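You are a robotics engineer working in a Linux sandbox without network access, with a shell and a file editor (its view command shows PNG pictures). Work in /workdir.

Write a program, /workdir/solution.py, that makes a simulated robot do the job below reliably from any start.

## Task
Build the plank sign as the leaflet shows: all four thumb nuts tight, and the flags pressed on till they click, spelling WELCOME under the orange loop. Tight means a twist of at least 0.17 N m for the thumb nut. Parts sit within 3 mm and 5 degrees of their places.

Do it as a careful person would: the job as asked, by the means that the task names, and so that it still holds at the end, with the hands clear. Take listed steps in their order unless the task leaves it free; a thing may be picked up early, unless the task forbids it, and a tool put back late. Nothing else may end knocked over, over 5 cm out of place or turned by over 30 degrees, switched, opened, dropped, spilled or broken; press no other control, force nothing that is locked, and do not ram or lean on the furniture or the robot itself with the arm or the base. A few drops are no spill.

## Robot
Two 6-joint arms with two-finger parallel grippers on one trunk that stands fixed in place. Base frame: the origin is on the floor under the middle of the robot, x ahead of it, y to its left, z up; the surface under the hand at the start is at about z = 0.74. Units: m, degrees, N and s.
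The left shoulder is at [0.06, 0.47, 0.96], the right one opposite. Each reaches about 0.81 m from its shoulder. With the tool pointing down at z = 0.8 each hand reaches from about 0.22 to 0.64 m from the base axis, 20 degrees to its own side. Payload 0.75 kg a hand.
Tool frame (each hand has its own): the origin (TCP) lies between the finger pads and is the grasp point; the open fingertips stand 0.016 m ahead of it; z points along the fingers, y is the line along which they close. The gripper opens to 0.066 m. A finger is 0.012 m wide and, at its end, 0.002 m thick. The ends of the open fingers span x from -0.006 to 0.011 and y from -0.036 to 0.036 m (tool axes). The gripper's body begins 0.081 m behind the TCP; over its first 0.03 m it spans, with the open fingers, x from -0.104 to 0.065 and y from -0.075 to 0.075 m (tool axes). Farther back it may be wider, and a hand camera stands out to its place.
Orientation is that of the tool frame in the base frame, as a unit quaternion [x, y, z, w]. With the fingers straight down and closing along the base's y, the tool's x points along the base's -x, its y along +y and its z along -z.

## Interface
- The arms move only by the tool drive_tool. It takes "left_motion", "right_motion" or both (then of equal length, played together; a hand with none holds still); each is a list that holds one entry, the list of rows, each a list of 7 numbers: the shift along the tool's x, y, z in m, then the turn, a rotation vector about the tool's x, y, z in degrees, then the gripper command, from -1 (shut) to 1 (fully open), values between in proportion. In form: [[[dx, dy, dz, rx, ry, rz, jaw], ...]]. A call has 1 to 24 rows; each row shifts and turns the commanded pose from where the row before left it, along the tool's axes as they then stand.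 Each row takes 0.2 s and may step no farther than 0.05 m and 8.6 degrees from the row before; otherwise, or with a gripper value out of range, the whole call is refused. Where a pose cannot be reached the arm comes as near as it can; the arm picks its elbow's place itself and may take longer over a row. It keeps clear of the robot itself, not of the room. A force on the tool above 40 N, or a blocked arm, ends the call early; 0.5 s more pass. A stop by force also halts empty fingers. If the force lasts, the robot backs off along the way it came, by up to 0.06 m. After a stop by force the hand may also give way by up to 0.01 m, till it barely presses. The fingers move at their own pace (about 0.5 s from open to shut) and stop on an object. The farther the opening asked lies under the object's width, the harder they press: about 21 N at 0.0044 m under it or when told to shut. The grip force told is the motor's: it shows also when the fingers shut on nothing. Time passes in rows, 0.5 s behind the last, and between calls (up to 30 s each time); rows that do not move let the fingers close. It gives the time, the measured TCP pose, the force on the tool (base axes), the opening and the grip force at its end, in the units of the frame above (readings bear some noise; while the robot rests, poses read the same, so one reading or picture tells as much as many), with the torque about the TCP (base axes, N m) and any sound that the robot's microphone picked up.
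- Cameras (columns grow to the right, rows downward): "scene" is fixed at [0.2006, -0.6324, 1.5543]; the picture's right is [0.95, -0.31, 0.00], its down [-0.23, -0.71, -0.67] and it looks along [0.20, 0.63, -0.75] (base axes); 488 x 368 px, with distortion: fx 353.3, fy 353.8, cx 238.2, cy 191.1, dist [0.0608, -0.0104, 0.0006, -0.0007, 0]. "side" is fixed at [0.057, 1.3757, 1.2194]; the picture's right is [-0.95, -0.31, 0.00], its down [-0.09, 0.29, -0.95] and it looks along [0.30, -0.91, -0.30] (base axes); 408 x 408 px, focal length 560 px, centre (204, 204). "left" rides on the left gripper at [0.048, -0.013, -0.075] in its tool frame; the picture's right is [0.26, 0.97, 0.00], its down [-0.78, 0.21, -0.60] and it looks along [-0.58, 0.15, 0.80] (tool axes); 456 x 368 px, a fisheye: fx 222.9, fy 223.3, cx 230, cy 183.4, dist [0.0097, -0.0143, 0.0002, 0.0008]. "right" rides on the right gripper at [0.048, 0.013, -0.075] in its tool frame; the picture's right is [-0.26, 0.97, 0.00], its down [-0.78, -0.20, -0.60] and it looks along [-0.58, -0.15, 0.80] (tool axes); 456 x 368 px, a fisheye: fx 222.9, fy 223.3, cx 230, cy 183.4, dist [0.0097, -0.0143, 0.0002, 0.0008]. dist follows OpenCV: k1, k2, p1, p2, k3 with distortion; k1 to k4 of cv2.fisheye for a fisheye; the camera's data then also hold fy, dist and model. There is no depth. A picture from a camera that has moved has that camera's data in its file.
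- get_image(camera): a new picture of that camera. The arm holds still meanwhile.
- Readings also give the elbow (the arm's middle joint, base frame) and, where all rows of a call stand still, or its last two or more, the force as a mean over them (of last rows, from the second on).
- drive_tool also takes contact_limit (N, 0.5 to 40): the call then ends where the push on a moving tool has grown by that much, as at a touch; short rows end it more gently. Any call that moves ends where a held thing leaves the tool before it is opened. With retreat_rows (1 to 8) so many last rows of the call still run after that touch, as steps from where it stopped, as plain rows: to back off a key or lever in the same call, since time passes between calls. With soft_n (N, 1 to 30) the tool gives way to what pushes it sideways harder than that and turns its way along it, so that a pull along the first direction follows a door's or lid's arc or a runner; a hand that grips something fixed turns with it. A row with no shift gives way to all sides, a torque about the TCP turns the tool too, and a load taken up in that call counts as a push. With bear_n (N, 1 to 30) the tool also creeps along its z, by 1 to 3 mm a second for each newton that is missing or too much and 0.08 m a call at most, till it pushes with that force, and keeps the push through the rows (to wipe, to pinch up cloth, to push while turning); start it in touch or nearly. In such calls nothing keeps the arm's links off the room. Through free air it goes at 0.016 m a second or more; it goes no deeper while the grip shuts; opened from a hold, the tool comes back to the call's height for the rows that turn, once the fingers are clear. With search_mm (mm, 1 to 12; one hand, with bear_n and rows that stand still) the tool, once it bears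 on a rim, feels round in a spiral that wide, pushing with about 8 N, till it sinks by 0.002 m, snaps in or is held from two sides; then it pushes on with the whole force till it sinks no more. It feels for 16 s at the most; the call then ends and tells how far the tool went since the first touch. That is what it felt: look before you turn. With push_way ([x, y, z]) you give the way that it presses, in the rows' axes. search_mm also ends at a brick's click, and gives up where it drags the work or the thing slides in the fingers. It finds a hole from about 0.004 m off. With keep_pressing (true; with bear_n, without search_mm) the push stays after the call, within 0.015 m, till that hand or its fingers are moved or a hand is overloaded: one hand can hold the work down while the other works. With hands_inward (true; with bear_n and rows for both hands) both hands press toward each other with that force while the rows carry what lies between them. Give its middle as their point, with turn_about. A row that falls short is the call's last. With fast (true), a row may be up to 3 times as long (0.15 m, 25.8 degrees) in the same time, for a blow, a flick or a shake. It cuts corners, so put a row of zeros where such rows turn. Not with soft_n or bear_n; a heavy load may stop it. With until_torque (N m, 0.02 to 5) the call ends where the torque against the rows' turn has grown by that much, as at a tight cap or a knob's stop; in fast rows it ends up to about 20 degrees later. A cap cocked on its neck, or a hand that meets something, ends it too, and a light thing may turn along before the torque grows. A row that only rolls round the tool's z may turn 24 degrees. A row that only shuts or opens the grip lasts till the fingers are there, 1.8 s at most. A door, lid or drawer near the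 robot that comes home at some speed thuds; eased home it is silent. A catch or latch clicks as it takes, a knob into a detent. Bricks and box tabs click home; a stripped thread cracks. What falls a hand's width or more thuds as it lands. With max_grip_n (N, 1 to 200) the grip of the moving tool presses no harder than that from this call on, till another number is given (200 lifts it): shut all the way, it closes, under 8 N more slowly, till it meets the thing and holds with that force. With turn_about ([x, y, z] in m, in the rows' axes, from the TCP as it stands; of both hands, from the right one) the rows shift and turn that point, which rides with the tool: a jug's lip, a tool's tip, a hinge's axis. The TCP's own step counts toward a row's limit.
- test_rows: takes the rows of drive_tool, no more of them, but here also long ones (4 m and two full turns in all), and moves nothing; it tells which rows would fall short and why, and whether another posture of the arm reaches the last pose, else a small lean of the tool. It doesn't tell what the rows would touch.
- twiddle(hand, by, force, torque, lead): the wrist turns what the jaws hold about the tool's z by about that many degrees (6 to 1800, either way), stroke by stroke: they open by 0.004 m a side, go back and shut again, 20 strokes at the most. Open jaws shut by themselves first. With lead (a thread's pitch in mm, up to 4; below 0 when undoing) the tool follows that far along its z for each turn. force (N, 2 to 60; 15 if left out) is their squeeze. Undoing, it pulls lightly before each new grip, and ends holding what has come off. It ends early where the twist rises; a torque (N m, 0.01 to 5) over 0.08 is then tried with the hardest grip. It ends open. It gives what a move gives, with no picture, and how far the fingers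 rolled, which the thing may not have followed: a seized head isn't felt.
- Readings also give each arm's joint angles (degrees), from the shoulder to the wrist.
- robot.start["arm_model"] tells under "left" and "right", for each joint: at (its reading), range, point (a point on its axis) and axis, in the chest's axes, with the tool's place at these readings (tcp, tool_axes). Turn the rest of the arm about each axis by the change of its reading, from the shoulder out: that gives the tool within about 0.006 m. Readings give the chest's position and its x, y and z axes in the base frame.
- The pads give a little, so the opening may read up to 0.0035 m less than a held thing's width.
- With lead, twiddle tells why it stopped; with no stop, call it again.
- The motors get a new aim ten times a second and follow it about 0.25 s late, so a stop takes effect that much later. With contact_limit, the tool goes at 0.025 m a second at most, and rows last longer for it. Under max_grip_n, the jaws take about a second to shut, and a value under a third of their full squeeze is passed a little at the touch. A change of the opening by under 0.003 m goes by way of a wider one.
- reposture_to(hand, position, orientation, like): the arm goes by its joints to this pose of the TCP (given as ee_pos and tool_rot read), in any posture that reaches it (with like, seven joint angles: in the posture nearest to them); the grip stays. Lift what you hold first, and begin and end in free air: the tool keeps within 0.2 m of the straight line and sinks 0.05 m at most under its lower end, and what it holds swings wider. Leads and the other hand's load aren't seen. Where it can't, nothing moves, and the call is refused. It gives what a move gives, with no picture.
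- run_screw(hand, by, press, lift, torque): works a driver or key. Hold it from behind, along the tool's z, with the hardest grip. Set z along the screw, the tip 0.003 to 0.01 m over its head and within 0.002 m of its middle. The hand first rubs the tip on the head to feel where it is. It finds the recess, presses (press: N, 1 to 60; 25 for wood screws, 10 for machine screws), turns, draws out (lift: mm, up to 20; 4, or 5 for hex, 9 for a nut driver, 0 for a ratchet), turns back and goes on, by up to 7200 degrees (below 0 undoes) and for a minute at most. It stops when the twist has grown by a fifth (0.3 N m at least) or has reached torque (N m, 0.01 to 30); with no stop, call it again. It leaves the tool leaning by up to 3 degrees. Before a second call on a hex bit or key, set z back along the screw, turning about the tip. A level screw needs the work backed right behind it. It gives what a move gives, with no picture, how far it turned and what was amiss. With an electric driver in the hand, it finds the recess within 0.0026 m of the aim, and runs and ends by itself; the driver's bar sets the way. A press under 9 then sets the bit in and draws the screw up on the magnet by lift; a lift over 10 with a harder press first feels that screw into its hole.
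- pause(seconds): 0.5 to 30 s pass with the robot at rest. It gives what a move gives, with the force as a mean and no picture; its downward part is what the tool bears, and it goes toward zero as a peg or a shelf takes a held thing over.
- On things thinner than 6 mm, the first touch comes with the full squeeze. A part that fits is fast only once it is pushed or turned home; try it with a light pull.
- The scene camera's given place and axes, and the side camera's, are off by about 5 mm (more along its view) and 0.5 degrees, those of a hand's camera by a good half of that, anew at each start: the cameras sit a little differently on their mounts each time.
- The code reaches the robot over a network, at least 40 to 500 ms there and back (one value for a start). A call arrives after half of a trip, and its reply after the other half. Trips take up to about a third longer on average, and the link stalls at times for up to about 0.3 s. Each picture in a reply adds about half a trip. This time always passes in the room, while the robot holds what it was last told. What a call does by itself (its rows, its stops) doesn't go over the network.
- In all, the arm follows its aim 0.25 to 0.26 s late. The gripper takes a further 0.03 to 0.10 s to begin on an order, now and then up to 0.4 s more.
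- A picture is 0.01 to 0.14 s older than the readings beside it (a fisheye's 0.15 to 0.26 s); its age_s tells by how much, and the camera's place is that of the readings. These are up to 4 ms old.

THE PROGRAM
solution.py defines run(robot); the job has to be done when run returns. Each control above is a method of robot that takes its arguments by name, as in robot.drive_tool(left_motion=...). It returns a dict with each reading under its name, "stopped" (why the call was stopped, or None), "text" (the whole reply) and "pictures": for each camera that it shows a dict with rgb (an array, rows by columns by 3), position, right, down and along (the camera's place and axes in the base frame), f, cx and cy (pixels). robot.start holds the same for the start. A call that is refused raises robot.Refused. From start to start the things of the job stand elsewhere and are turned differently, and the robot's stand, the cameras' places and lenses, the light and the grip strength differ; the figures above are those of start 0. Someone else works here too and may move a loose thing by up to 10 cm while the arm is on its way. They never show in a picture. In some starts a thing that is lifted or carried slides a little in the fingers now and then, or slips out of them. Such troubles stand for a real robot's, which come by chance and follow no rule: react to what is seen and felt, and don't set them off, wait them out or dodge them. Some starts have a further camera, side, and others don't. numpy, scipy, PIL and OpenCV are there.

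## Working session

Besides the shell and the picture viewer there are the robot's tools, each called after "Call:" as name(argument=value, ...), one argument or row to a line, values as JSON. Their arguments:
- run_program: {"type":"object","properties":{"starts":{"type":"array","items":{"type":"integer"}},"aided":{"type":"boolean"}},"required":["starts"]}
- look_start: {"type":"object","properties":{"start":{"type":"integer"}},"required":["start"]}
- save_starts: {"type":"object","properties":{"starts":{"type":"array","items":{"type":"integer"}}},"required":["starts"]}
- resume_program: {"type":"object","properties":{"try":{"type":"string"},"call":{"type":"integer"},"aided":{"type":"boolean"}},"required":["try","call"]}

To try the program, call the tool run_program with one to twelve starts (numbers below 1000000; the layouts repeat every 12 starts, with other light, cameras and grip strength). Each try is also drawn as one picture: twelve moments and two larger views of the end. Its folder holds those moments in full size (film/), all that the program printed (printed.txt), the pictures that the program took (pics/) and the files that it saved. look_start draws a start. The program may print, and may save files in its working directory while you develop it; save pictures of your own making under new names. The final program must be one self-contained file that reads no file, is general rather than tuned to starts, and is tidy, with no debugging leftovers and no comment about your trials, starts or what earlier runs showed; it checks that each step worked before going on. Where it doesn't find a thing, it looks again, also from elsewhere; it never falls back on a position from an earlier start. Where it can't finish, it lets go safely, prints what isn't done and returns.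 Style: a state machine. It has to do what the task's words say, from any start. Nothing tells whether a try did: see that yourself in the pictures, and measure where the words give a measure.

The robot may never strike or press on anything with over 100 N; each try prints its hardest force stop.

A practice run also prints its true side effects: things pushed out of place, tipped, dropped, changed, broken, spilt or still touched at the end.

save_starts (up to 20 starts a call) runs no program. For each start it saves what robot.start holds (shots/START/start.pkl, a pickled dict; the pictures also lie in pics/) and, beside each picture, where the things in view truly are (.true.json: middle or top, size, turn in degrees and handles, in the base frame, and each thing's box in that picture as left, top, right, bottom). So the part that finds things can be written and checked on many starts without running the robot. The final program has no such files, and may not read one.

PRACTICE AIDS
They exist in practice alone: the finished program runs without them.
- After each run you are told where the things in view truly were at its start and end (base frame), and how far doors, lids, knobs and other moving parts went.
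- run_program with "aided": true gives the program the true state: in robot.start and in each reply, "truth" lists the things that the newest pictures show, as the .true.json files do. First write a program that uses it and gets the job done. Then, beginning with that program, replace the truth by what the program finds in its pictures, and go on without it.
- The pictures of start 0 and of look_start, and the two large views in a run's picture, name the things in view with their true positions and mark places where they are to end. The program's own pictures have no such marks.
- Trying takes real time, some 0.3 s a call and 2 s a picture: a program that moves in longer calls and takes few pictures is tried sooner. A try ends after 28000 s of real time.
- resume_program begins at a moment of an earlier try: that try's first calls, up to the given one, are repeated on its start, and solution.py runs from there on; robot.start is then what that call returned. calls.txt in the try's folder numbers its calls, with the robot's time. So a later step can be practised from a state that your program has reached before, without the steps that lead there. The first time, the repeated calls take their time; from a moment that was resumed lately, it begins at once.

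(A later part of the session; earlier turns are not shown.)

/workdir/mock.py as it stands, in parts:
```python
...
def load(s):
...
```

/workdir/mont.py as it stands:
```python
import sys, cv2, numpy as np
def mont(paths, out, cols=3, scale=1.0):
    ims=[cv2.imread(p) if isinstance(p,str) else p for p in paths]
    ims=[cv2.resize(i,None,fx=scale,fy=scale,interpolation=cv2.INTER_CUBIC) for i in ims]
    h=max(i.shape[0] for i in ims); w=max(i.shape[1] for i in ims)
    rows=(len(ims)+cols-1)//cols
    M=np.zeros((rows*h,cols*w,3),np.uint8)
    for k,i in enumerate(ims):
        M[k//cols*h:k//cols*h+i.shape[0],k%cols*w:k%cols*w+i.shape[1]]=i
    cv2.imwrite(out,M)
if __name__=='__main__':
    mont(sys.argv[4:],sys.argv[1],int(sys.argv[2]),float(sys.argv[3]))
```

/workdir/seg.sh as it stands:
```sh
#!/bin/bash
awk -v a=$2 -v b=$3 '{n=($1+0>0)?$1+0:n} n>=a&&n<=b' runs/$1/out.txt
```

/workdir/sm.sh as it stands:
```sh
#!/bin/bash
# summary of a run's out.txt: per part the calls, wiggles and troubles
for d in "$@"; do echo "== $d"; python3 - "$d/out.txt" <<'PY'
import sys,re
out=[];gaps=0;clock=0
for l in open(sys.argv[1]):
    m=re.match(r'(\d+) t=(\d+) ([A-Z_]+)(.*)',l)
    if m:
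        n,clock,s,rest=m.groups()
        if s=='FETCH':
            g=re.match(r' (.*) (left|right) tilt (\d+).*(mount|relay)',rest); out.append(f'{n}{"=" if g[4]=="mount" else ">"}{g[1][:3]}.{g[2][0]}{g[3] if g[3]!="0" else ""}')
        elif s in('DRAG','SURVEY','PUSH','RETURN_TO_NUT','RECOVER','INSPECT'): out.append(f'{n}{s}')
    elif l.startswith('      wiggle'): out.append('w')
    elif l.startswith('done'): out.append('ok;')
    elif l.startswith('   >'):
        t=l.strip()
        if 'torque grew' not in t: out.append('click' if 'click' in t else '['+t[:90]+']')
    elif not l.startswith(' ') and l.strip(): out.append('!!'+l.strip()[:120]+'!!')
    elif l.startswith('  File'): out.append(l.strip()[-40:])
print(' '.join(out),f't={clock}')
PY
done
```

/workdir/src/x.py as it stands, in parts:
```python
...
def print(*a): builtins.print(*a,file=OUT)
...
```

Call:
run_program(
  starts=[0,4,3,6],
  aided=true,
)

```text
start 0: the program ran to its end; ended at 1934 s after 891 calls; force stops 0; side effects: none; picture: runs/029_start0/film.png
truly, at the start (base frame, m): sign backing board middle [0.471, 0.174, 0.758], turned -89.0 degrees; purple plank middle [0.447, 0.467, 0.76], turned 0.0 degrees; black plank middle [0.455, 0.535, 0.764], turned 0.0 degrees; green plank middle [0.447, 0.399, 0.76], turned 0.0 degrees; end strap middle [0.372, 0.597, 0.758], turned -90.0 degrees; end strap middle [0.532, 0.597, 0.758], turned -90.0 degrees; thumb nut middle [0.384, -0.134, 0.75], turned -50.0 degrees; thumb nut middle [0.418, -0.025, 0.746], turned -91.0 degrees; thumb nut middle [0.402, -0.219, 0.75], turned -142.0 degrees; thumb nut middle [0.318, -0.167, 0.75], turned -176.0 degrees; orange letter flag middle [0.339, 0.089, 0.746], turned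 107.0 degrees; cream letter flag middle [0.626, 0.09, 0.746], turned -93.0 degrees; purple letter flag middle [0.423, -0.368, 0.746], turned -102.0 degrees; green letter flag middle [0.537, -0.315, 0.746], turned 79.0 degrees; yellow letter flag middle [0.288, -0.353, 0.746], turned -90.0 degrees; pink letter flag middle [0.487, -0.101, 0.75], turned 134.0 degrees
truly, at the end (base frame, m): sign backing board middle [0.341, 0.13, 0.758], turned -90.0 degrees; purple plank middle [0.363, 0.13, 0.758], turned 90.0 degrees; black plank middle [0.321, 0.121, 0.762], turned -90.0 degrees; green plank middle [0.278, 0.13, 0.758], turned 90.0 degrees; end strap middle [0.32, -0.013, 0.764], turned -90.0 degrees; end strap middle [0.321, 0.272, 0.764], turned -90.0 degrees; thumb nut middle [0.384, -0.134, 0.75], turned -50.0 degrees; thumb nut middle [0.418, -0.025, 0.746], turned -91.0 degrees; thumb nut middle [0.402, -0.219, 0.75], turned -142.0 degrees; thumb nut middle [0.318, -0.167, 0.75], turned -176.0 degrees; orange letter flag middle [0.318, 0.237, 0.768], turned -91.0 degrees; cream letter flag middle [0.318, 0.021, 0.768], turned -90.0 degrees; purple letter flag middle [0.318, 0.165, 0.768], turned -90.0 degrees; green letter flag middle [0.318, 0.129, 0.768], turned -90.0 degrees; yellow letter flag middle [0.318, 0.093, 0.768], turned -90.0 degrees; pink letter flag middle [0.318, 0.057, 0.768], turned -90.0 degrees
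setbacks 0 todo 0

start 4: the program ran to its end; ended at 1890 s after 1025 calls; force stops 0; side effects: we nut on the floor; picture: runs/029_start4/film.png
truly, at the start (base frame, m): sign backing board middle [0.545, 0.061, 0.758], turned -101.0 degrees; purple plank middle [0.497, 0.353, 0.76], turned 2.0 degrees; black plank middle [0.499, 0.566, 0.751], turned -166.0 degrees; green plank middle [0.499, 0.285, 0.76], turned 2.0 degrees; end strap middle [0.419, 0.481, 0.758], turned -88.0 degrees; end strap middle [0.579, 0.485, 0.758], turned -88.0 degrees; thumb nut middle [0.352, -0.419, 0.746], turned 176.0 degrees; thumb nut middle [0.635, -0.209, 0.75], turned -5.0 degrees; thumb nut middle [0.326, -0.361, 0.746], turned 51.0 degrees; thumb nut middle [0.368, -0.003, 0.746], turned 154.0 degrees; orange letter flag middle [0.58, -0.26, 0.75], turned -98.0 degrees; cream letter flag middle [0.467, -0.233, 0.75], turned -151.0 degrees; purple letter flag middle [0.617, -0.329, 0.75], turned 151.0 degrees; green letter flag middle [0.324, -0.093, 0.746], turned 130.0 degrees; yellow letter flag middle [0.378, -0.251, 0.75], turned 126.0 degrees; pink letter flag middle [0.49, -0.338, 0.75], turned -52.0 degrees
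truly, at the end (base frame, m): sign backing board middle [0.381, 0.052, 0.758], turned -90.0 degrees; purple plank middle [0.403, 0.052, 0.758], turned 90.0 degrees; black plank middle [0.361, 0.044, 0.762], turned -90.0 degrees; green plank middle [0.318, 0.053, 0.758], turned 90.0 degrees; end strap middle [0.36, -0.091, 0.764], turned 90.0 degrees; end strap middle [0.361, 0.196, 0.764], turned -90.0 degrees; thumb nut middle [0.352, -0.419, 0.746], turned 176.0 degrees; thumb nut middle [0.635, -0.209, 0.75], turned -5.0 degrees; thumb nut middle [0.326, -0.361, 0.746], turned 51.0 degrees; thumb nut middle [0.385, 0.001, 0.006], turned 23.0 degrees; orange letter flag middle [0.359, 0.161, 0.768], turned -91.0 degrees; cream letter flag middle [0.359, 0.125, 0.768], turned -91.0 degrees; purple letter flag middle [0.358, 0.089, 0.768], turned -90.0 degrees; green letter flag middle [0.358, 0.053, 0.768], turned -91.0 degrees; yellow letter flag middle [0.358, 0.017, 0.768], turned -90.0 degrees; pink letter flag middle [0.358, -0.019, 0.768], turned -90.0 degrees
setbacks 2 todo 0

start 3: the program ran to its end; ended at 343 s after 148 calls; force stops 0; side effects: none; picture: runs/029_start3/film.png
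truly, at the start (base frame, m): sign backing board middle [0.495, 0.099, 0.758], turned -93.0 degrees; purple plank middle [0.438, 0.389, 0.76], turned -3.0 degrees; black plank middle [0.455, 0.589, 0.748], turned 0.0 degrees; green plank middle [0.435, 0.321, 0.76], turned -3.0 degrees; end strap middle [0.368, 0.522, 0.758], turned -93.0 degrees; end strap middle [0.528, 0.515, 0.758], turned -93.0 degrees; thumb nut middle [0.539, -0.344, 0.746], turned 10.0 degrees; thumb nut middle [0.37, -0.033, 0.746], turned -125.0 degrees; thumb nut middle [0.493, -0.25, 0.75], turned -90.0 degrees; thumb nut middle [0.355, 0.124, 0.746], turned -136.0 degrees; orange letter flag middle [0.264, -0.167, 0.746], turned 161.0 degrees; cream letter flag middle [0.312, -0.428, 0.746], turned -24.0 degrees; purple letter flag middle [0.635, -0.262, 0.746], turned 85.0 degrees; green letter flag middle [0.416, -0.402, 0.746], turned -129.0 degrees; yellow letter flag middle [0.377, -0.299, 0.75], turned 30.0 degrees; pink letter flag middle [0.339, 0.039, 0.746], turned 122.0 degrees
truly, at the end (base frame, m): sign backing board middle [0.495, 0.099, 0.758], turned -93.0 degrees; purple plank middle [0.438, 0.389, 0.76], turned -3.0 degrees; black plank middle [0.455, 0.589, 0.748], turned 0.0 degrees; green plank middle [0.435, 0.321, 0.76], turned -3.0 degrees; end strap middle [0.368, 0.522, 0.758], turned -93.0 degrees; end strap middle [0.528, 0.515, 0.758], turned -93.0 degrees; thumb nut middle [0.539, -0.344, 0.746], turned 10.0 degrees; thumb nut middle [0.37, -0.033, 0.746], turned -125.0 degrees; thumb nut middle [0.493, -0.25, 0.75], turned -90.0 degrees; thumb nut middle [0.355, 0.124, 0.746], turned -136.0 degrees; orange letter flag middle [0.264, -0.167, 0.746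], turned 161.0 degrees; cream letter flag middle [0.312, -0.428, 0.746], turned -24.0 degrees; purple letter flag middle [0.635, -0.262, 0.746], turned 85.0 degrees; green letter flag middle [0.416, -0.402, 0.746], turned -129.0 degrees; yellow letter flag middle [0.377, -0.299, 0.75], turned 30.0 degrees; pink letter flag middle [0.316, 0.108, 0.746], turned 106.0 degrees
setbacks 3 todo 16

start 6: the program ran to its end; ended at 1655 s after 822 calls; force stops 0; side effects: we low is still touched; picture: runs/029_start6/film.png
truly, at the start (base frame, m): sign backing board middle [0.498, 0.11, 0.758], turned -91.0 degrees; purple plank middle [0.449, 0.406, 0.76], turned -5.0 degrees; black plank middle [0.463, 0.474, 0.764], turned -5.0 degrees; green plank middle [0.443, 0.339, 0.76], turned -5.0 degrees; end strap middle [0.384, 0.542, 0.758], turned -95.0 degrees; end strap middle [0.544, 0.529, 0.758], turned -95.0 degrees; thumb nut middle [0.386, -0.062, 0.746], turned 180.0 degrees; thumb nut middle [0.267, -0.364, 0.746], turned -16.0 degrees; thumb nut middle [0.348, 0.097, 0.746], turned 151.0 degrees; thumb nut middle [0.308, -0.053, 0.746], turned -70.0 degrees; orange letter flag middle [0.456, -0.26, 0.75], turned -63.0 degrees; cream letter flag middle [0.353, -0.153, 0.75], turned -86.0 degrees; purple letter flag middle [0.5, -0.188, 0.75], turned 145.0 degrees; green letter flag middle [0.387, -0.247, 0.75], turned 26.0 degrees; yellow letter flag middle [0.638, -0.089, 0.746], turned -44.0 degrees; pink letter flag middle [0.425, -0.397, 0.746], turned -29.0 degrees
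truly, at the end (base frame, m): sign backing board middle [0.373, 0.114, 0.758], turned -89.0 degrees; purple plank middle [0.395, 0.113, 0.758], turned 91.0 degrees; black plank middle [0.353, 0.104, 0.762], turned -89.0 degrees; green plank middle [0.312, 0.112, 0.758], turned 91.0 degrees; end strap middle [0.356, -0.029, 0.764], turned 91.0 degrees; end strap middle [0.35, 0.255, 0.764], turned -89.0 degrees; thumb nut middle [0.392, 0.257, 0.773], turned -72.0 degrees; thumb nut middle [0.267, -0.364, 0.746], turned -16.0 degrees; thumb nut middle [0.308, 0.255, 0.773], turned -101.0 degrees; thumb nut middle [0.314, -0.031, 0.774], turned 43.0 degrees; orange letter flag middle [0.456, -0.26, 0.75], turned -63.0 degrees; cream letter flag middle [0.353, -0.153, 0.75], turned -86.0 degrees; purple letter flag middle [0.5, -0.188, 0.75], turned 145.0 degrees; green letter flag middle [0.387, -0.247, 0.75], turned 26.0 degrees; yellow letter flag middle [0.638, -0.089, 0.746], turned -44.0 degrees; pink letter flag middle [0.425, -0.397, 0.746], turned -29.0 degrees
setbacks 3 todo 9
```

```bash
cd /workdir; ./sm.sh runs/029_start{0,4,3,6}; awk 'NR%15<4' /tmp/mon.txt | head -20
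```

```text
== runs/029_start0
!!cwd /workdir/runs/029_start0!! 0SURVEY 44>W.l16 56DRAG 69DRAG 85=pur.l w ok; 123>bla.l 136=bla.l w ok; 182=gre.l w ok; 223=str.l w ok; 248=str.l w ok; 274=W.l16 w [>303 heard: snap |] 312PUSH 324PUSH ok; 336>E.r8 348=E.l w [>389 heard: snap |] 398PUSH 410PUSH ok; 422>L.r8 434=L.l w [>474 heard: snap |] 484PUSH 497PUSH ok; 511>C.r8 525=C.l w [>558 heard: snap |] 568PUSH 582PUSH ok; 600>O.r8 611=O.l w [>643 heard: snap |] 653PUSH 668PUSH ok; 687=M.r8 w [>724 heard: snap |] 736PUSH 755PUSH ok; 782>E.l43 794=E.l w [>834 heard: snap |] 847PUSH 867PUSH ok; 885INSPECT !!the sign is built!! t=1930
== runs/029_start4
!!cwd /workdir/runs/029_start4!! 0SURVEY 44>C.r 56DRAG 73DRAG 86=pur.l w ok; 140=bla.l [>185 heard: thud |] w w ok; 209=gre.l w ok; 251=str.l w ok; 279>str.l 292=str.r w ok; 322>W.r8 333=W.l w [>367 heard: snap |] 377PUSH 393PUSH ok; 408>E.r16 !!fetch: the E is not where it was!! 411RECOVER 414SURVEY 455>E.r 466=E.l w [>499 heard: snap |] 511PUSH 525PUSH ok; 541>L.r16 555=L.l w [>595 heard: snap |] 605PUSH 620PUSH ok; 637=C.r8 [>669 heard: snap |] w 686PUSH 706PUSH ok; 730=O.r w [>761 heard: snap |] 775PUSH 795PUSH ok; 814=M.r w [>846 heard: snap |] 858PUSH 874PUSH ok; 894=E.r w [>927 heard: snap |] 939PUSH 955PUSH ok; 978INSPECT !!inspect: the right hand does not reach [0.4 0.  0.9]!! 982RECOVER 984SURVEY !!Traceback (most recent call last):!! File "solution.py", line 2108, in run File "solution.py", line 1567, in step File "solution.py", line 1733, in survey File "solution.py", line 1205, in find File "solution.py", line 1125, in flags !!ValueError: expected a matrix (2-D array), got a 1 array!! t=1828
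== runs/029_start3
!!cwd /workdir/runs/029_start3!! 0SURVEY 44>M.r8 !!fetch: the M is not where it was!! 49RECOVER 52SURVEY 93>M.r31 [>97 right hand out of reach, approached as far as the arm can: row 1 (row 1: the arm would] !!fetch: the right hand fell short!! 97RECOVER 103SURVEY 144>M.r31 [>148 right hand out of reach, approached as far as the arm can: row 1 (row 1: the arm woul] !!fetch: the right hand fell short!! 148RECOVER t=343
== runs/029_start6
!!cwd /workdir/runs/029_start6!! 0SURVEY 44>nut.r !!fetch: the nut is not where it was!! 46RECOVER 49SURVEY 90>nut.r 99>nut.r24 110>nut.r8 123DRAG 138DRAG 154=pur.l w ok; 189>bla.l 199=bla.l w ok; 235=gre.l [>246  | stopped in row 8 (left hand): the held thing left the tool; the commanded pose is ] !!present: stopped in row 8 (left hand): the held thing left the tool; the commanded pose is now the measured one!! 246RECOVER 252SURVEY 293=gre.l w ok; 356=str.l w ok; 389=str.l16 w ok; 416>nut.r 429=nut.l w ok; 565>nut.r 578=nut.l w [>701  | stopped in row 8 (left hand): the held thing left the tool; the commanded pose is ] ok; 722=nut.r w !!run_down: the fingers missed the nut!! 822RECOVER t=1655
03:57:03
0.27 0.18 0.12 2/143 7824
%CPU   RSS COMMAND; 4.1 163252 python3.13; 3.8 160152 python3.13; 3.6 153904 python3.13; 3.4 156968 python3.13; 0.8 15256 python3.13;
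%CPU   RSS COMMAND;38.0 242528 python3.13;36.8 237392 python3.13;36.6 216272 python3.13;36.6 216340 python3.13; 0.7 18052 python3.13;
04:02:03
2.22 2.09 1.04 4/147 7860
%CPU   RSS COMMAND;46.4 286712 python3.13;43.6 323100 python3.13;30.9 236340 python3.13;30.8 318856 python3.13; 0.7 18052 python3.13;
%CPU   RSS COMMAND;36.3 321812 python3.13;20.1 296412 python3.13;19.5 266840 python3.13; 0.7 18052 python3.13; 0.4     0 kdamond.0;
04:07:03
0.27 1.08 0.90 1/144 7901
%CPU   RSS COMMAND;33.5 321820 python3.13;18.3 296412 python3.13;18.0 279504 python3.13; 0.7 18052 python3.13; 0.4     0 kdamond.0;
%CPU   RSS COMMAND;25.5 321884 python3.13;16.8 262216 python3.13;14.0 211112 python3.13; 0.7 18052 python3.13; 0.4     0 kdamond.0;
04:12:03
0.15 0.53 0.72 1/143 7932
%CPU   RSS COMMAND;23.9 321884 python3.13;15.9 262216 python3.13;13.3 211112 python3.13; 0.7 18052 python3.13; 0.4     0 kdamond.0;
%CPU   RSS COMMAND;19.8 321896 python3.13;13.4 262216 python3.13;11.2 211112 python3.13; 0.7 18052 python3.13; 0.4     0 kdamond.0;
04:17:03
0.24 0.35 0.59 2/140 7962
%CPU   RSS COMMAND;19.0 321904 python3.13;12.8 262216 python3.13;10.7 211112 python3.13; 0.7 18052 python3.13; 0.4     0 kdamond.0;
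%CPU   RSS COMMAND; 0.7 18052 python3.13; 0.4     0 kdamond.0; 0.4 14612 process_api; 0.0     0 kworker/1:0-events; 0.0     0 kworker/0:2-mm_percpu_wq;
```

```bash
cd /workdir; cat > f.sh <<'EOF'
#!/bin/bash
./seg.sh $1 $2 $3 | cut -c1-${4:-210} | sed 's/look board/lb/; s/trueoff/to/; s/ mv\[[^]]*\] err\[[^]]*\] F\(.*||\)/ F\1/'
EOF
chmod +x f.sh; ./f.sh 029_start3 44 148 | grep -v '^  *bo'; python3 - <<'EOF'
import pickle
for l in pickle.load(open('runs/029_start3/l0093_fetch.pkl','rb')):
    if 'out of reach' in l['reply']['text']: print(l['reply']['text'])
EOF
./f.sh 029_start6 680 722 | grep -v shut; ./f.sh 029_start6 740 822 | tail -32
```

```text
44 t=71 CHOOSE
44 t=71 MAKE_WAY
44 t=71 FETCH M right tilt 8 open 16 cost 4.6 from [336.0 35.9 751.7] to [341.0 -145.6 756.0] relay
  46 look M m0.98/54 mv[2.0 -0.1 -1.5 0.0] err[1.5 -1.6 -1.8 0.0] F[-1.7 -2.6 2.6]
  49 look M m0.17/54 mv[-1.1 -0.1 1.8 -3.1]  F[3.9 8.2 -5.0]
fetch: the M is not where it was
49 t=108 RECOVER
52 t=115 SURVEY
93 t=182 CHOOSE
93 t=182 MAKE_WAY
93 t=182 FETCH M right tilt 31 open 16 cost 7.5 from [312.4 106.6 751.8] to [341.0 -145.4 756.0] relay
  96 look M m1.00/44 mv[1.0 -1.9 -1.9 -0.9] err[0.3 -2.5 -2.1 -0.7] F[1.2 2.9 3.8]
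   >97 right hand out of reach, approached as far as the arm can: row 1 (row 1: the arm would meet the robot's body; short by 0.008 m and 0.0 degrees) | 
fetch: the right hand fell short
97 t=223 RECOVER
103 t=236 SURVEY
144 t=303 CHOOSE
144 t=303 MAKE_WAY
144 t=303 FETCH M right tilt 31 open 16 cost 7.5 from [312.6 106.5 751.9] to [341.0 -145.5 756.0] relay
  147 look M m1.00/44 mv[0.9 -1.8 -2.0 -1.0] err[0.4 -2.5 -2.1 -1.3] F[1.2 2.6 3.8]
   >148 right hand out of reach, approached as far as the arm can: row 1 (row 1: the arm would meet the robot's body; short by 0.008 m and 0.0 degrees) | 
fetch: the right hand fell short
148 t=343 RECOVER
clock: 222.6
left_ee_pos: [0.2931, 0.4477, 0.9782]
left_tool_rot: [-0.005, 1.0, -0.011, -0.01]
left_contact_force: [1.0, 0.2, 0.4]
left_wrist_torque: [-0.02, -0.01, 0.01]
left_width: 0.0659
left_gripper_force: 0.1
left_joint angles: [4.4, -20.7, 0.0, 126.9, 1.3, 74.8, 4.6]
left_elbow: [0.0099, 0.4741, 1.2621]
right_ee_pos: [0.3009, 0.1082, 0.8021]
right_tool_rot: [0.957, 0.128, 0.256, -0.05]
right_contact_force: [1.7, 5.4, 5.2]
right_wrist_torque: [-0.32, 0.43, -0.15]
right_width: 0.0481
right_gripper_force: 0.1
right_joint angles: [75.1, 56.4, 0.0, 53.4, -30.4, 56.3, -106.1]
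right_elbow: [0.1329, -0.197, 1.076]
right hand out of reach, approached as far as the arm can: row 1 (row 1: the arm would meet the robot's body; short by 0.008 m and 0.0 degrees)
right joints allow a turn about the tool's z of: [280.0, -70.0]
chest position: [-0.0001, -0.0001, 0.9599]
chest axes: [[1.0, 0.0, 0.0], [0.0, 1.0, 0.0], [0.0, 0.0, 1.0]]
  688 lb m0.74/55 F[0.8 1.1 -0.7] || nut m0.95/18 err[-1.7 -2.4 -1.0 0.0] to[1.5 0.5 -0.5 0.0] tilt 0
      roll -163 lag 0.88 tq -0.08 w37.0 F[5.3 -2.8 -6.2]
      roll -158 lag 3.43 tq 0.35 w23.5 F[2.1 -2.5 -2.3]
      roll -153 lag 2.98 tq 0.24 w23.8 F[3.2 -2.3 -1.6]
      roll -148 lag 2.40 tq 0.13 w23.8 F[2.0 -2.2 -1.8]
      roll -143 lag 1.88 tq 0.12 w23.0 F[2.9 -4.2 -0.1]
      roll -138 lag 2.06 tq 0.08 w22.5 F[1.4 -4.1 0.0]
700 t=1414 RUN_DOWN
   >701  | stopped in row 8 (left hand): the held thing left the tool; the commanded pose is now the measured o
      roll 163 lag -0.00 tq -0.05 w0.0 F[2.1 -1.1 -1.1]
701 t=1417 TIGHTEN
  705 lb m0.00/0 F[-0.9 0.5 -0.3] || nut m1.00/18 err[-1.5 0.2 0.4 0.0] to[1.2 0.5 -0.5 0.0] tilt 0
      roll -163 lag 0.19 tq 0.04 w37.0 F[-3.2 3.1 2.2]
      roll -158 lag 2.78 tq 0.39 w22.5 F[1.3 -1.1 -1.7]
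      roll -153 lag 2.60 tq 0.44 w23.0 F[5.6 -4.0 -3.0]
715 t=1433 VERIFY
  722 lb m0.00/0 F[1.4 -0.5 3.5] || nut m1.00/20 err[-1.3 -1.2 0.5 0.0] to[1.3 1.5 -0.5 0.0] tilt 0
done: nut
722 t=1446 CHOOSE
722 t=1446 FETCH nut right tilt 0 open 16 cost 0.3 from [382.2 -118.8 757.2] to [317.9 -27.9 778.8] mount
      gaps [0.8 -1.0 5.1] [0.8 -1.0 5.1] hand [-3.0 -0.5 -1.1 -0.1 0.0 -0.0] w22.2
756 t=1535 START_NUT
  758 lb m1.00/9 F[1.2 3.3 2.5] || nut m1.00/17 err[1.5 -1.7 0.4 0.0] to[-1.0 0.9 5.5 0.0] tilt 0
      roll -163 lag -0.08 tq 0.02 w37.2 F[-2.5 -4.1 1.9]
      shut 22.5 of 25.5 F[3.0 5.8 -0.3]
765 t=1547 RUN_DOWN
      roll 163 lag 0.11 tq -0.02 w22.2 F[2.8 4.7 5.2]
  768 lb m0.82/8 F[-0.9 -1.7 3.0] || nut m1.00/17 err[0.8 -2.2 -1.0 0.0] to[-0.0 0.9 5.5 0.0] tilt 0
      roll -163 lag -0.36 tq 0.01 w37.2 F[5.8 10.3 -3.5]
      shut 22.5 of 25.5 F[4.4 8.0 -1.5]
      roll 163 lag 0.47 tq 0.09 w22.2 F[-0.7 2.0 -2.0]
  775 lb m1.00/8 F[0.8 0.4 -5.7] || nut m1.00/16 err[1.1 -1.7 0.2 0.0] to[-1.0 0.9 4.5 0.0] tilt 0
      roll -163 lag -0.63 tq -0.02 w37.2 F[8.3 15.5 -6.1]
      shut 23.0 of 25.5 F[1.4 2.6 4.6]
      roll 163 lag 0.51 tq -0.01 w22.2 F[1.0 0.7 2.9]
  782 lb m1.00/8 F[1.0 2.7 2.3] || nut m1.00/17 err[1.3 -2.0 0.1 0.0] to[-1.0 0.9 3.5 0.0] tilt 0
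      roll -163 lag -0.22 tq -0.02 w37.2 F[1.6 4.5 -3.8]
      shut 22.7 of 25.5 F[6.9 11.8 -1.9]
      roll 163 lag 0.25 tq 0.03 w22.2 F[1.4 1.2 -0.7]
  791 lb m0.91/8 F[-0.5 1.9 -4.7] || nut m1.00/18 err[0.3 -2.1 0.4 0.0] to[-0.0 0.9 2.5 0.0] tilt 0
      roll -163 lag -0.40 tq -0.02 w37.2 F[2.7 3.8 2.4]
      shut 22.5 of 25.5 F[1.9 3.8 3.9]
      roll 163 lag 0.26 tq 0.0 w22.5 F[-0.2 -0.8 1.8]
  800 lb m0.91/8 F[0.1 0.7 2.8] || nut m1.00/18 err[1.3 -2.0 -0.2 0.0] to[-1.0 0.9 1.5 0.0] tilt 0
      roll -163 lag 0.11 tq 0.05 w37.5 F[1.7 3.1 -3.2]
      shut 22.2 of 25.5 F[3.5 7.2 -0.9]
      roll 163 lag 0.62 tq 0.08 w22.2 F[-2.2 -6.4 -6.0]
  810 lb m0.91/8 F[-1.1 -1.2 -4.2] || nut m1.00/18 err[1.1 -1.5 0.2 0.0] to[-1.0 0.4 0.5 0.0] tilt 0
      roll -163 lag -0.69 tq 0.01 w34.5 F[1.6 -14.2 3.5]
      shut 0.0 of 25.5 F[4.7 7.6 -5.9]
run_down: the fingers missed the nut
822 t=1655 RECOVER
```

```bash
cd /workdir; python3 w26.py 029_start6 765 822 right | tail -24; ./f.sh 029_start6 655 688 | grep -v shut; python3 mont.py v/a.png 3 0.5 runs/029_start6/o0800.jpg runs/029_start6/o0810.jpg runs/029_start6/o0688.jpg
```

```text
798 dri  lag [-0.12 -0.56 -0.01 -0.04  0.08  0.3 ] p [316.2 -32.8 783.4] [-0.2 -0.8 1.8]
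799 dri  lag [-0.27 -0.57 -0.04  0.03 -0.05 -0.2 ] p [315.0 -32.8 783.2] [0.1 0.7 2.8]
801 dri  lag [ 0.05 -2.   -0.24 -0.16 -0.16  0.17] p [319.2 -35.7 783.5] [6.2 11.5 -5.7]
802 dri  lag [ 0.15 -2.04 -0.86  0.08 -0.35 -0.03] p [317.9 -33.7 785.2] [1.8 2.3 -6.0]
803 dri  lag [ 0.07 -1.76 -0.45 -0.07 -0.    0.08] p [317.8 -28.7 789.4] [1.7 3.1 -3.2]
804 dri  lag [-0.17 -0.15 -0.55 -0.04  0.49  0.1 ] p [314.9 -35.2 782.9] [1.2 4.1 4.1]
805 dri  lag [-0.12 -1.72 -1.5  -0.    0.38  0.06] p [316.8 -34.6 783.6] [1.2 0.0 -5.6]
806 dri  lag [ 0.07 -1.83 -1.42  0.21  0.32  0.06] p [317.0 -33.9 784.1] [1.2 1.5 -5.3]
807 dri  lag [-0.07 -1.8  -1.38  0.1   0.32  0.08] p [315.8 -32.8 784.5] [3.5 7.2 -0.9]
808 dri  lag [ 0.26 -1.76 -0.79  0.06 -0.16  0.64] p [320.6 -33.1 787.6] [-2.2 -6.4 -6.0]
809 dri  lag [ 0.18 -1.77 -0.53 -0.14 -0.23  0.17] p [320.1 -31.3 788.7] [-1.1 -1.2 -4.2]
811 dri  lag [-0.11 -0.32 -0.05 -0.25 -0.34  0.19] p [320.2 -31.8 788.9] [-2.8 -5.1 1.8]
812 dri  lag [-0.1  -0.29 -0.29 -0.23  0.08 -0.04] p [321.9 -33.9 783.1] [-3.2 -4.0 3.5]
813 dri  lag [ 4.04 -0.57 -0.38  1.43 -0.33 -0.74] p [354.2 -58.3 780.3] [1.6 -14.2 3.5]
814 dri  lag [ 4.32 -2.54 -1.13  1.96 -0.4  -0.44] p [353.6 -57.8 780.4] [6.2 -8.6 -8.8]
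815 dri  lag [ 4.54 -3.   -1.19  1.77 -0.89 -0.01] p [352.4 -57.6 781.7] [9.0 -5.5 -9.9]
816 dri  lag [ 4.48 -2.86 -1.35  1.88 -0.73  0.13] p [352.3 -57.4 782.0] [9.0 -6.5 -9.9]
817 dri  lag [ 4.47 -2.9  -1.41  1.83 -0.75  0.39] p [352.3 -57.0 782.1] [8.1 -4.7 -10.9]
818 dri  lag [ 4.42 -2.85 -1.43  1.9  -0.79  0.45] p [352.1 -56.9 782.4] [5.1 -11.3 -7.6]
819 dri  lag [ 4.42 -2.74 -1.56  1.62 -0.89  0.68] p [351.0 -57.0 782.8] [4.0 -11.9 -6.6]
820 dri  lag [ 4.38 -2.74 -1.5   1.71 -1.06  0.7 ] p [350.7 -57.0 783.2] [1.3 -15.5 -6.6]
821 dri  lag [ 4.32 -2.65 -1.49  1.76 -1.09  0.47] p [350.4 -56.6 784.0] [3.6 -3.2 -8.5]
822 dri  lag [-0.   -2.01 -0.51 -0.09 -0.06  0.05] p [319.1 -23.4 794.2] [4.7 7.6 -5.9]
band [-0.07 -2.14 -0.87 -0.12 -0.05 -0.1 ] [ 0.07 -0.32 -0.07  0.12  0.25  0.1 ]
  661 lb m0.92/52 F[2.9 -1.2 3.1] || nut m1.00/17 err[-0.3 -3.0 -1.2 0.0] to[0.4 1.1 1.5 0.0] tilt 0
      roll -163 lag -0.48 tq -0.01 w37.2 F[1.9 -1.1 -4.6]
      roll 163 lag 0.16 tq 0.08 w22.5 F[2.1 -2.4 -1.4]
  671 lb m0.85/52 F[6.6 -4.6 -5.4] || nut m0.90/17 err[-1.3 -2.9 -1.2 0.0] to[1.4 1.0 0.5 0.0] tilt 0
      roll -163 lag -0.24 tq 0.02 w37.5 F[4.6 -3.3 -4.3]
   >679  | stopped in row 23 (left hand): the torque grew by the amount asked; the commanded pose is now the me
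      roll 163 lag -0.00 tq -0.08 w22.5 F[-1.1 0.1 0.4]
679 t=1388 TIGHTEN
      roll 147 lag 2.93 tq 0.28 w22.5 F[2.5 -0.9 -0.1]
      roll 152 lag 2.86 tq 0.29 w22.5 F[4.0 -1.9 0.0]
      roll 157 lag 2.67 tq 0.22 w22.0 F[1.0 0.7 0.9]
      roll 162 lag 1.47 tq -0.02 w21.0 F[-1.1 0.1 0.5]
  688 lb m0.74/55 F[0.8 1.1 -0.7] || nut m0.95/18 err[-1.7 -2.4 -1.0 0.0] to[1.5 0.5 -0.5 0.0] tilt 0
      roll -163 lag 0.88 tq -0.08 w37.0 F[5.3 -2.8 -6.2]
      roll -158 lag 3.43 tq 0.35 w23.5 F[2.1 -2.5 -2.3]
      roll -153 lag 2.98 tq 0.24 w23.8 F[3.2 -2.3 -1.6]
      roll -148 lag 2.40 tq 0.13 w23.8 F[2.0 -2.2 -1.8]
      roll -143 lag 1.88 tq 0.12 w23.0 F[2.9 -4.2 -0.1]
      roll -138 lag 2.06 tq 0.08 w22.5 F[1.4 -4.1 0.0]
```

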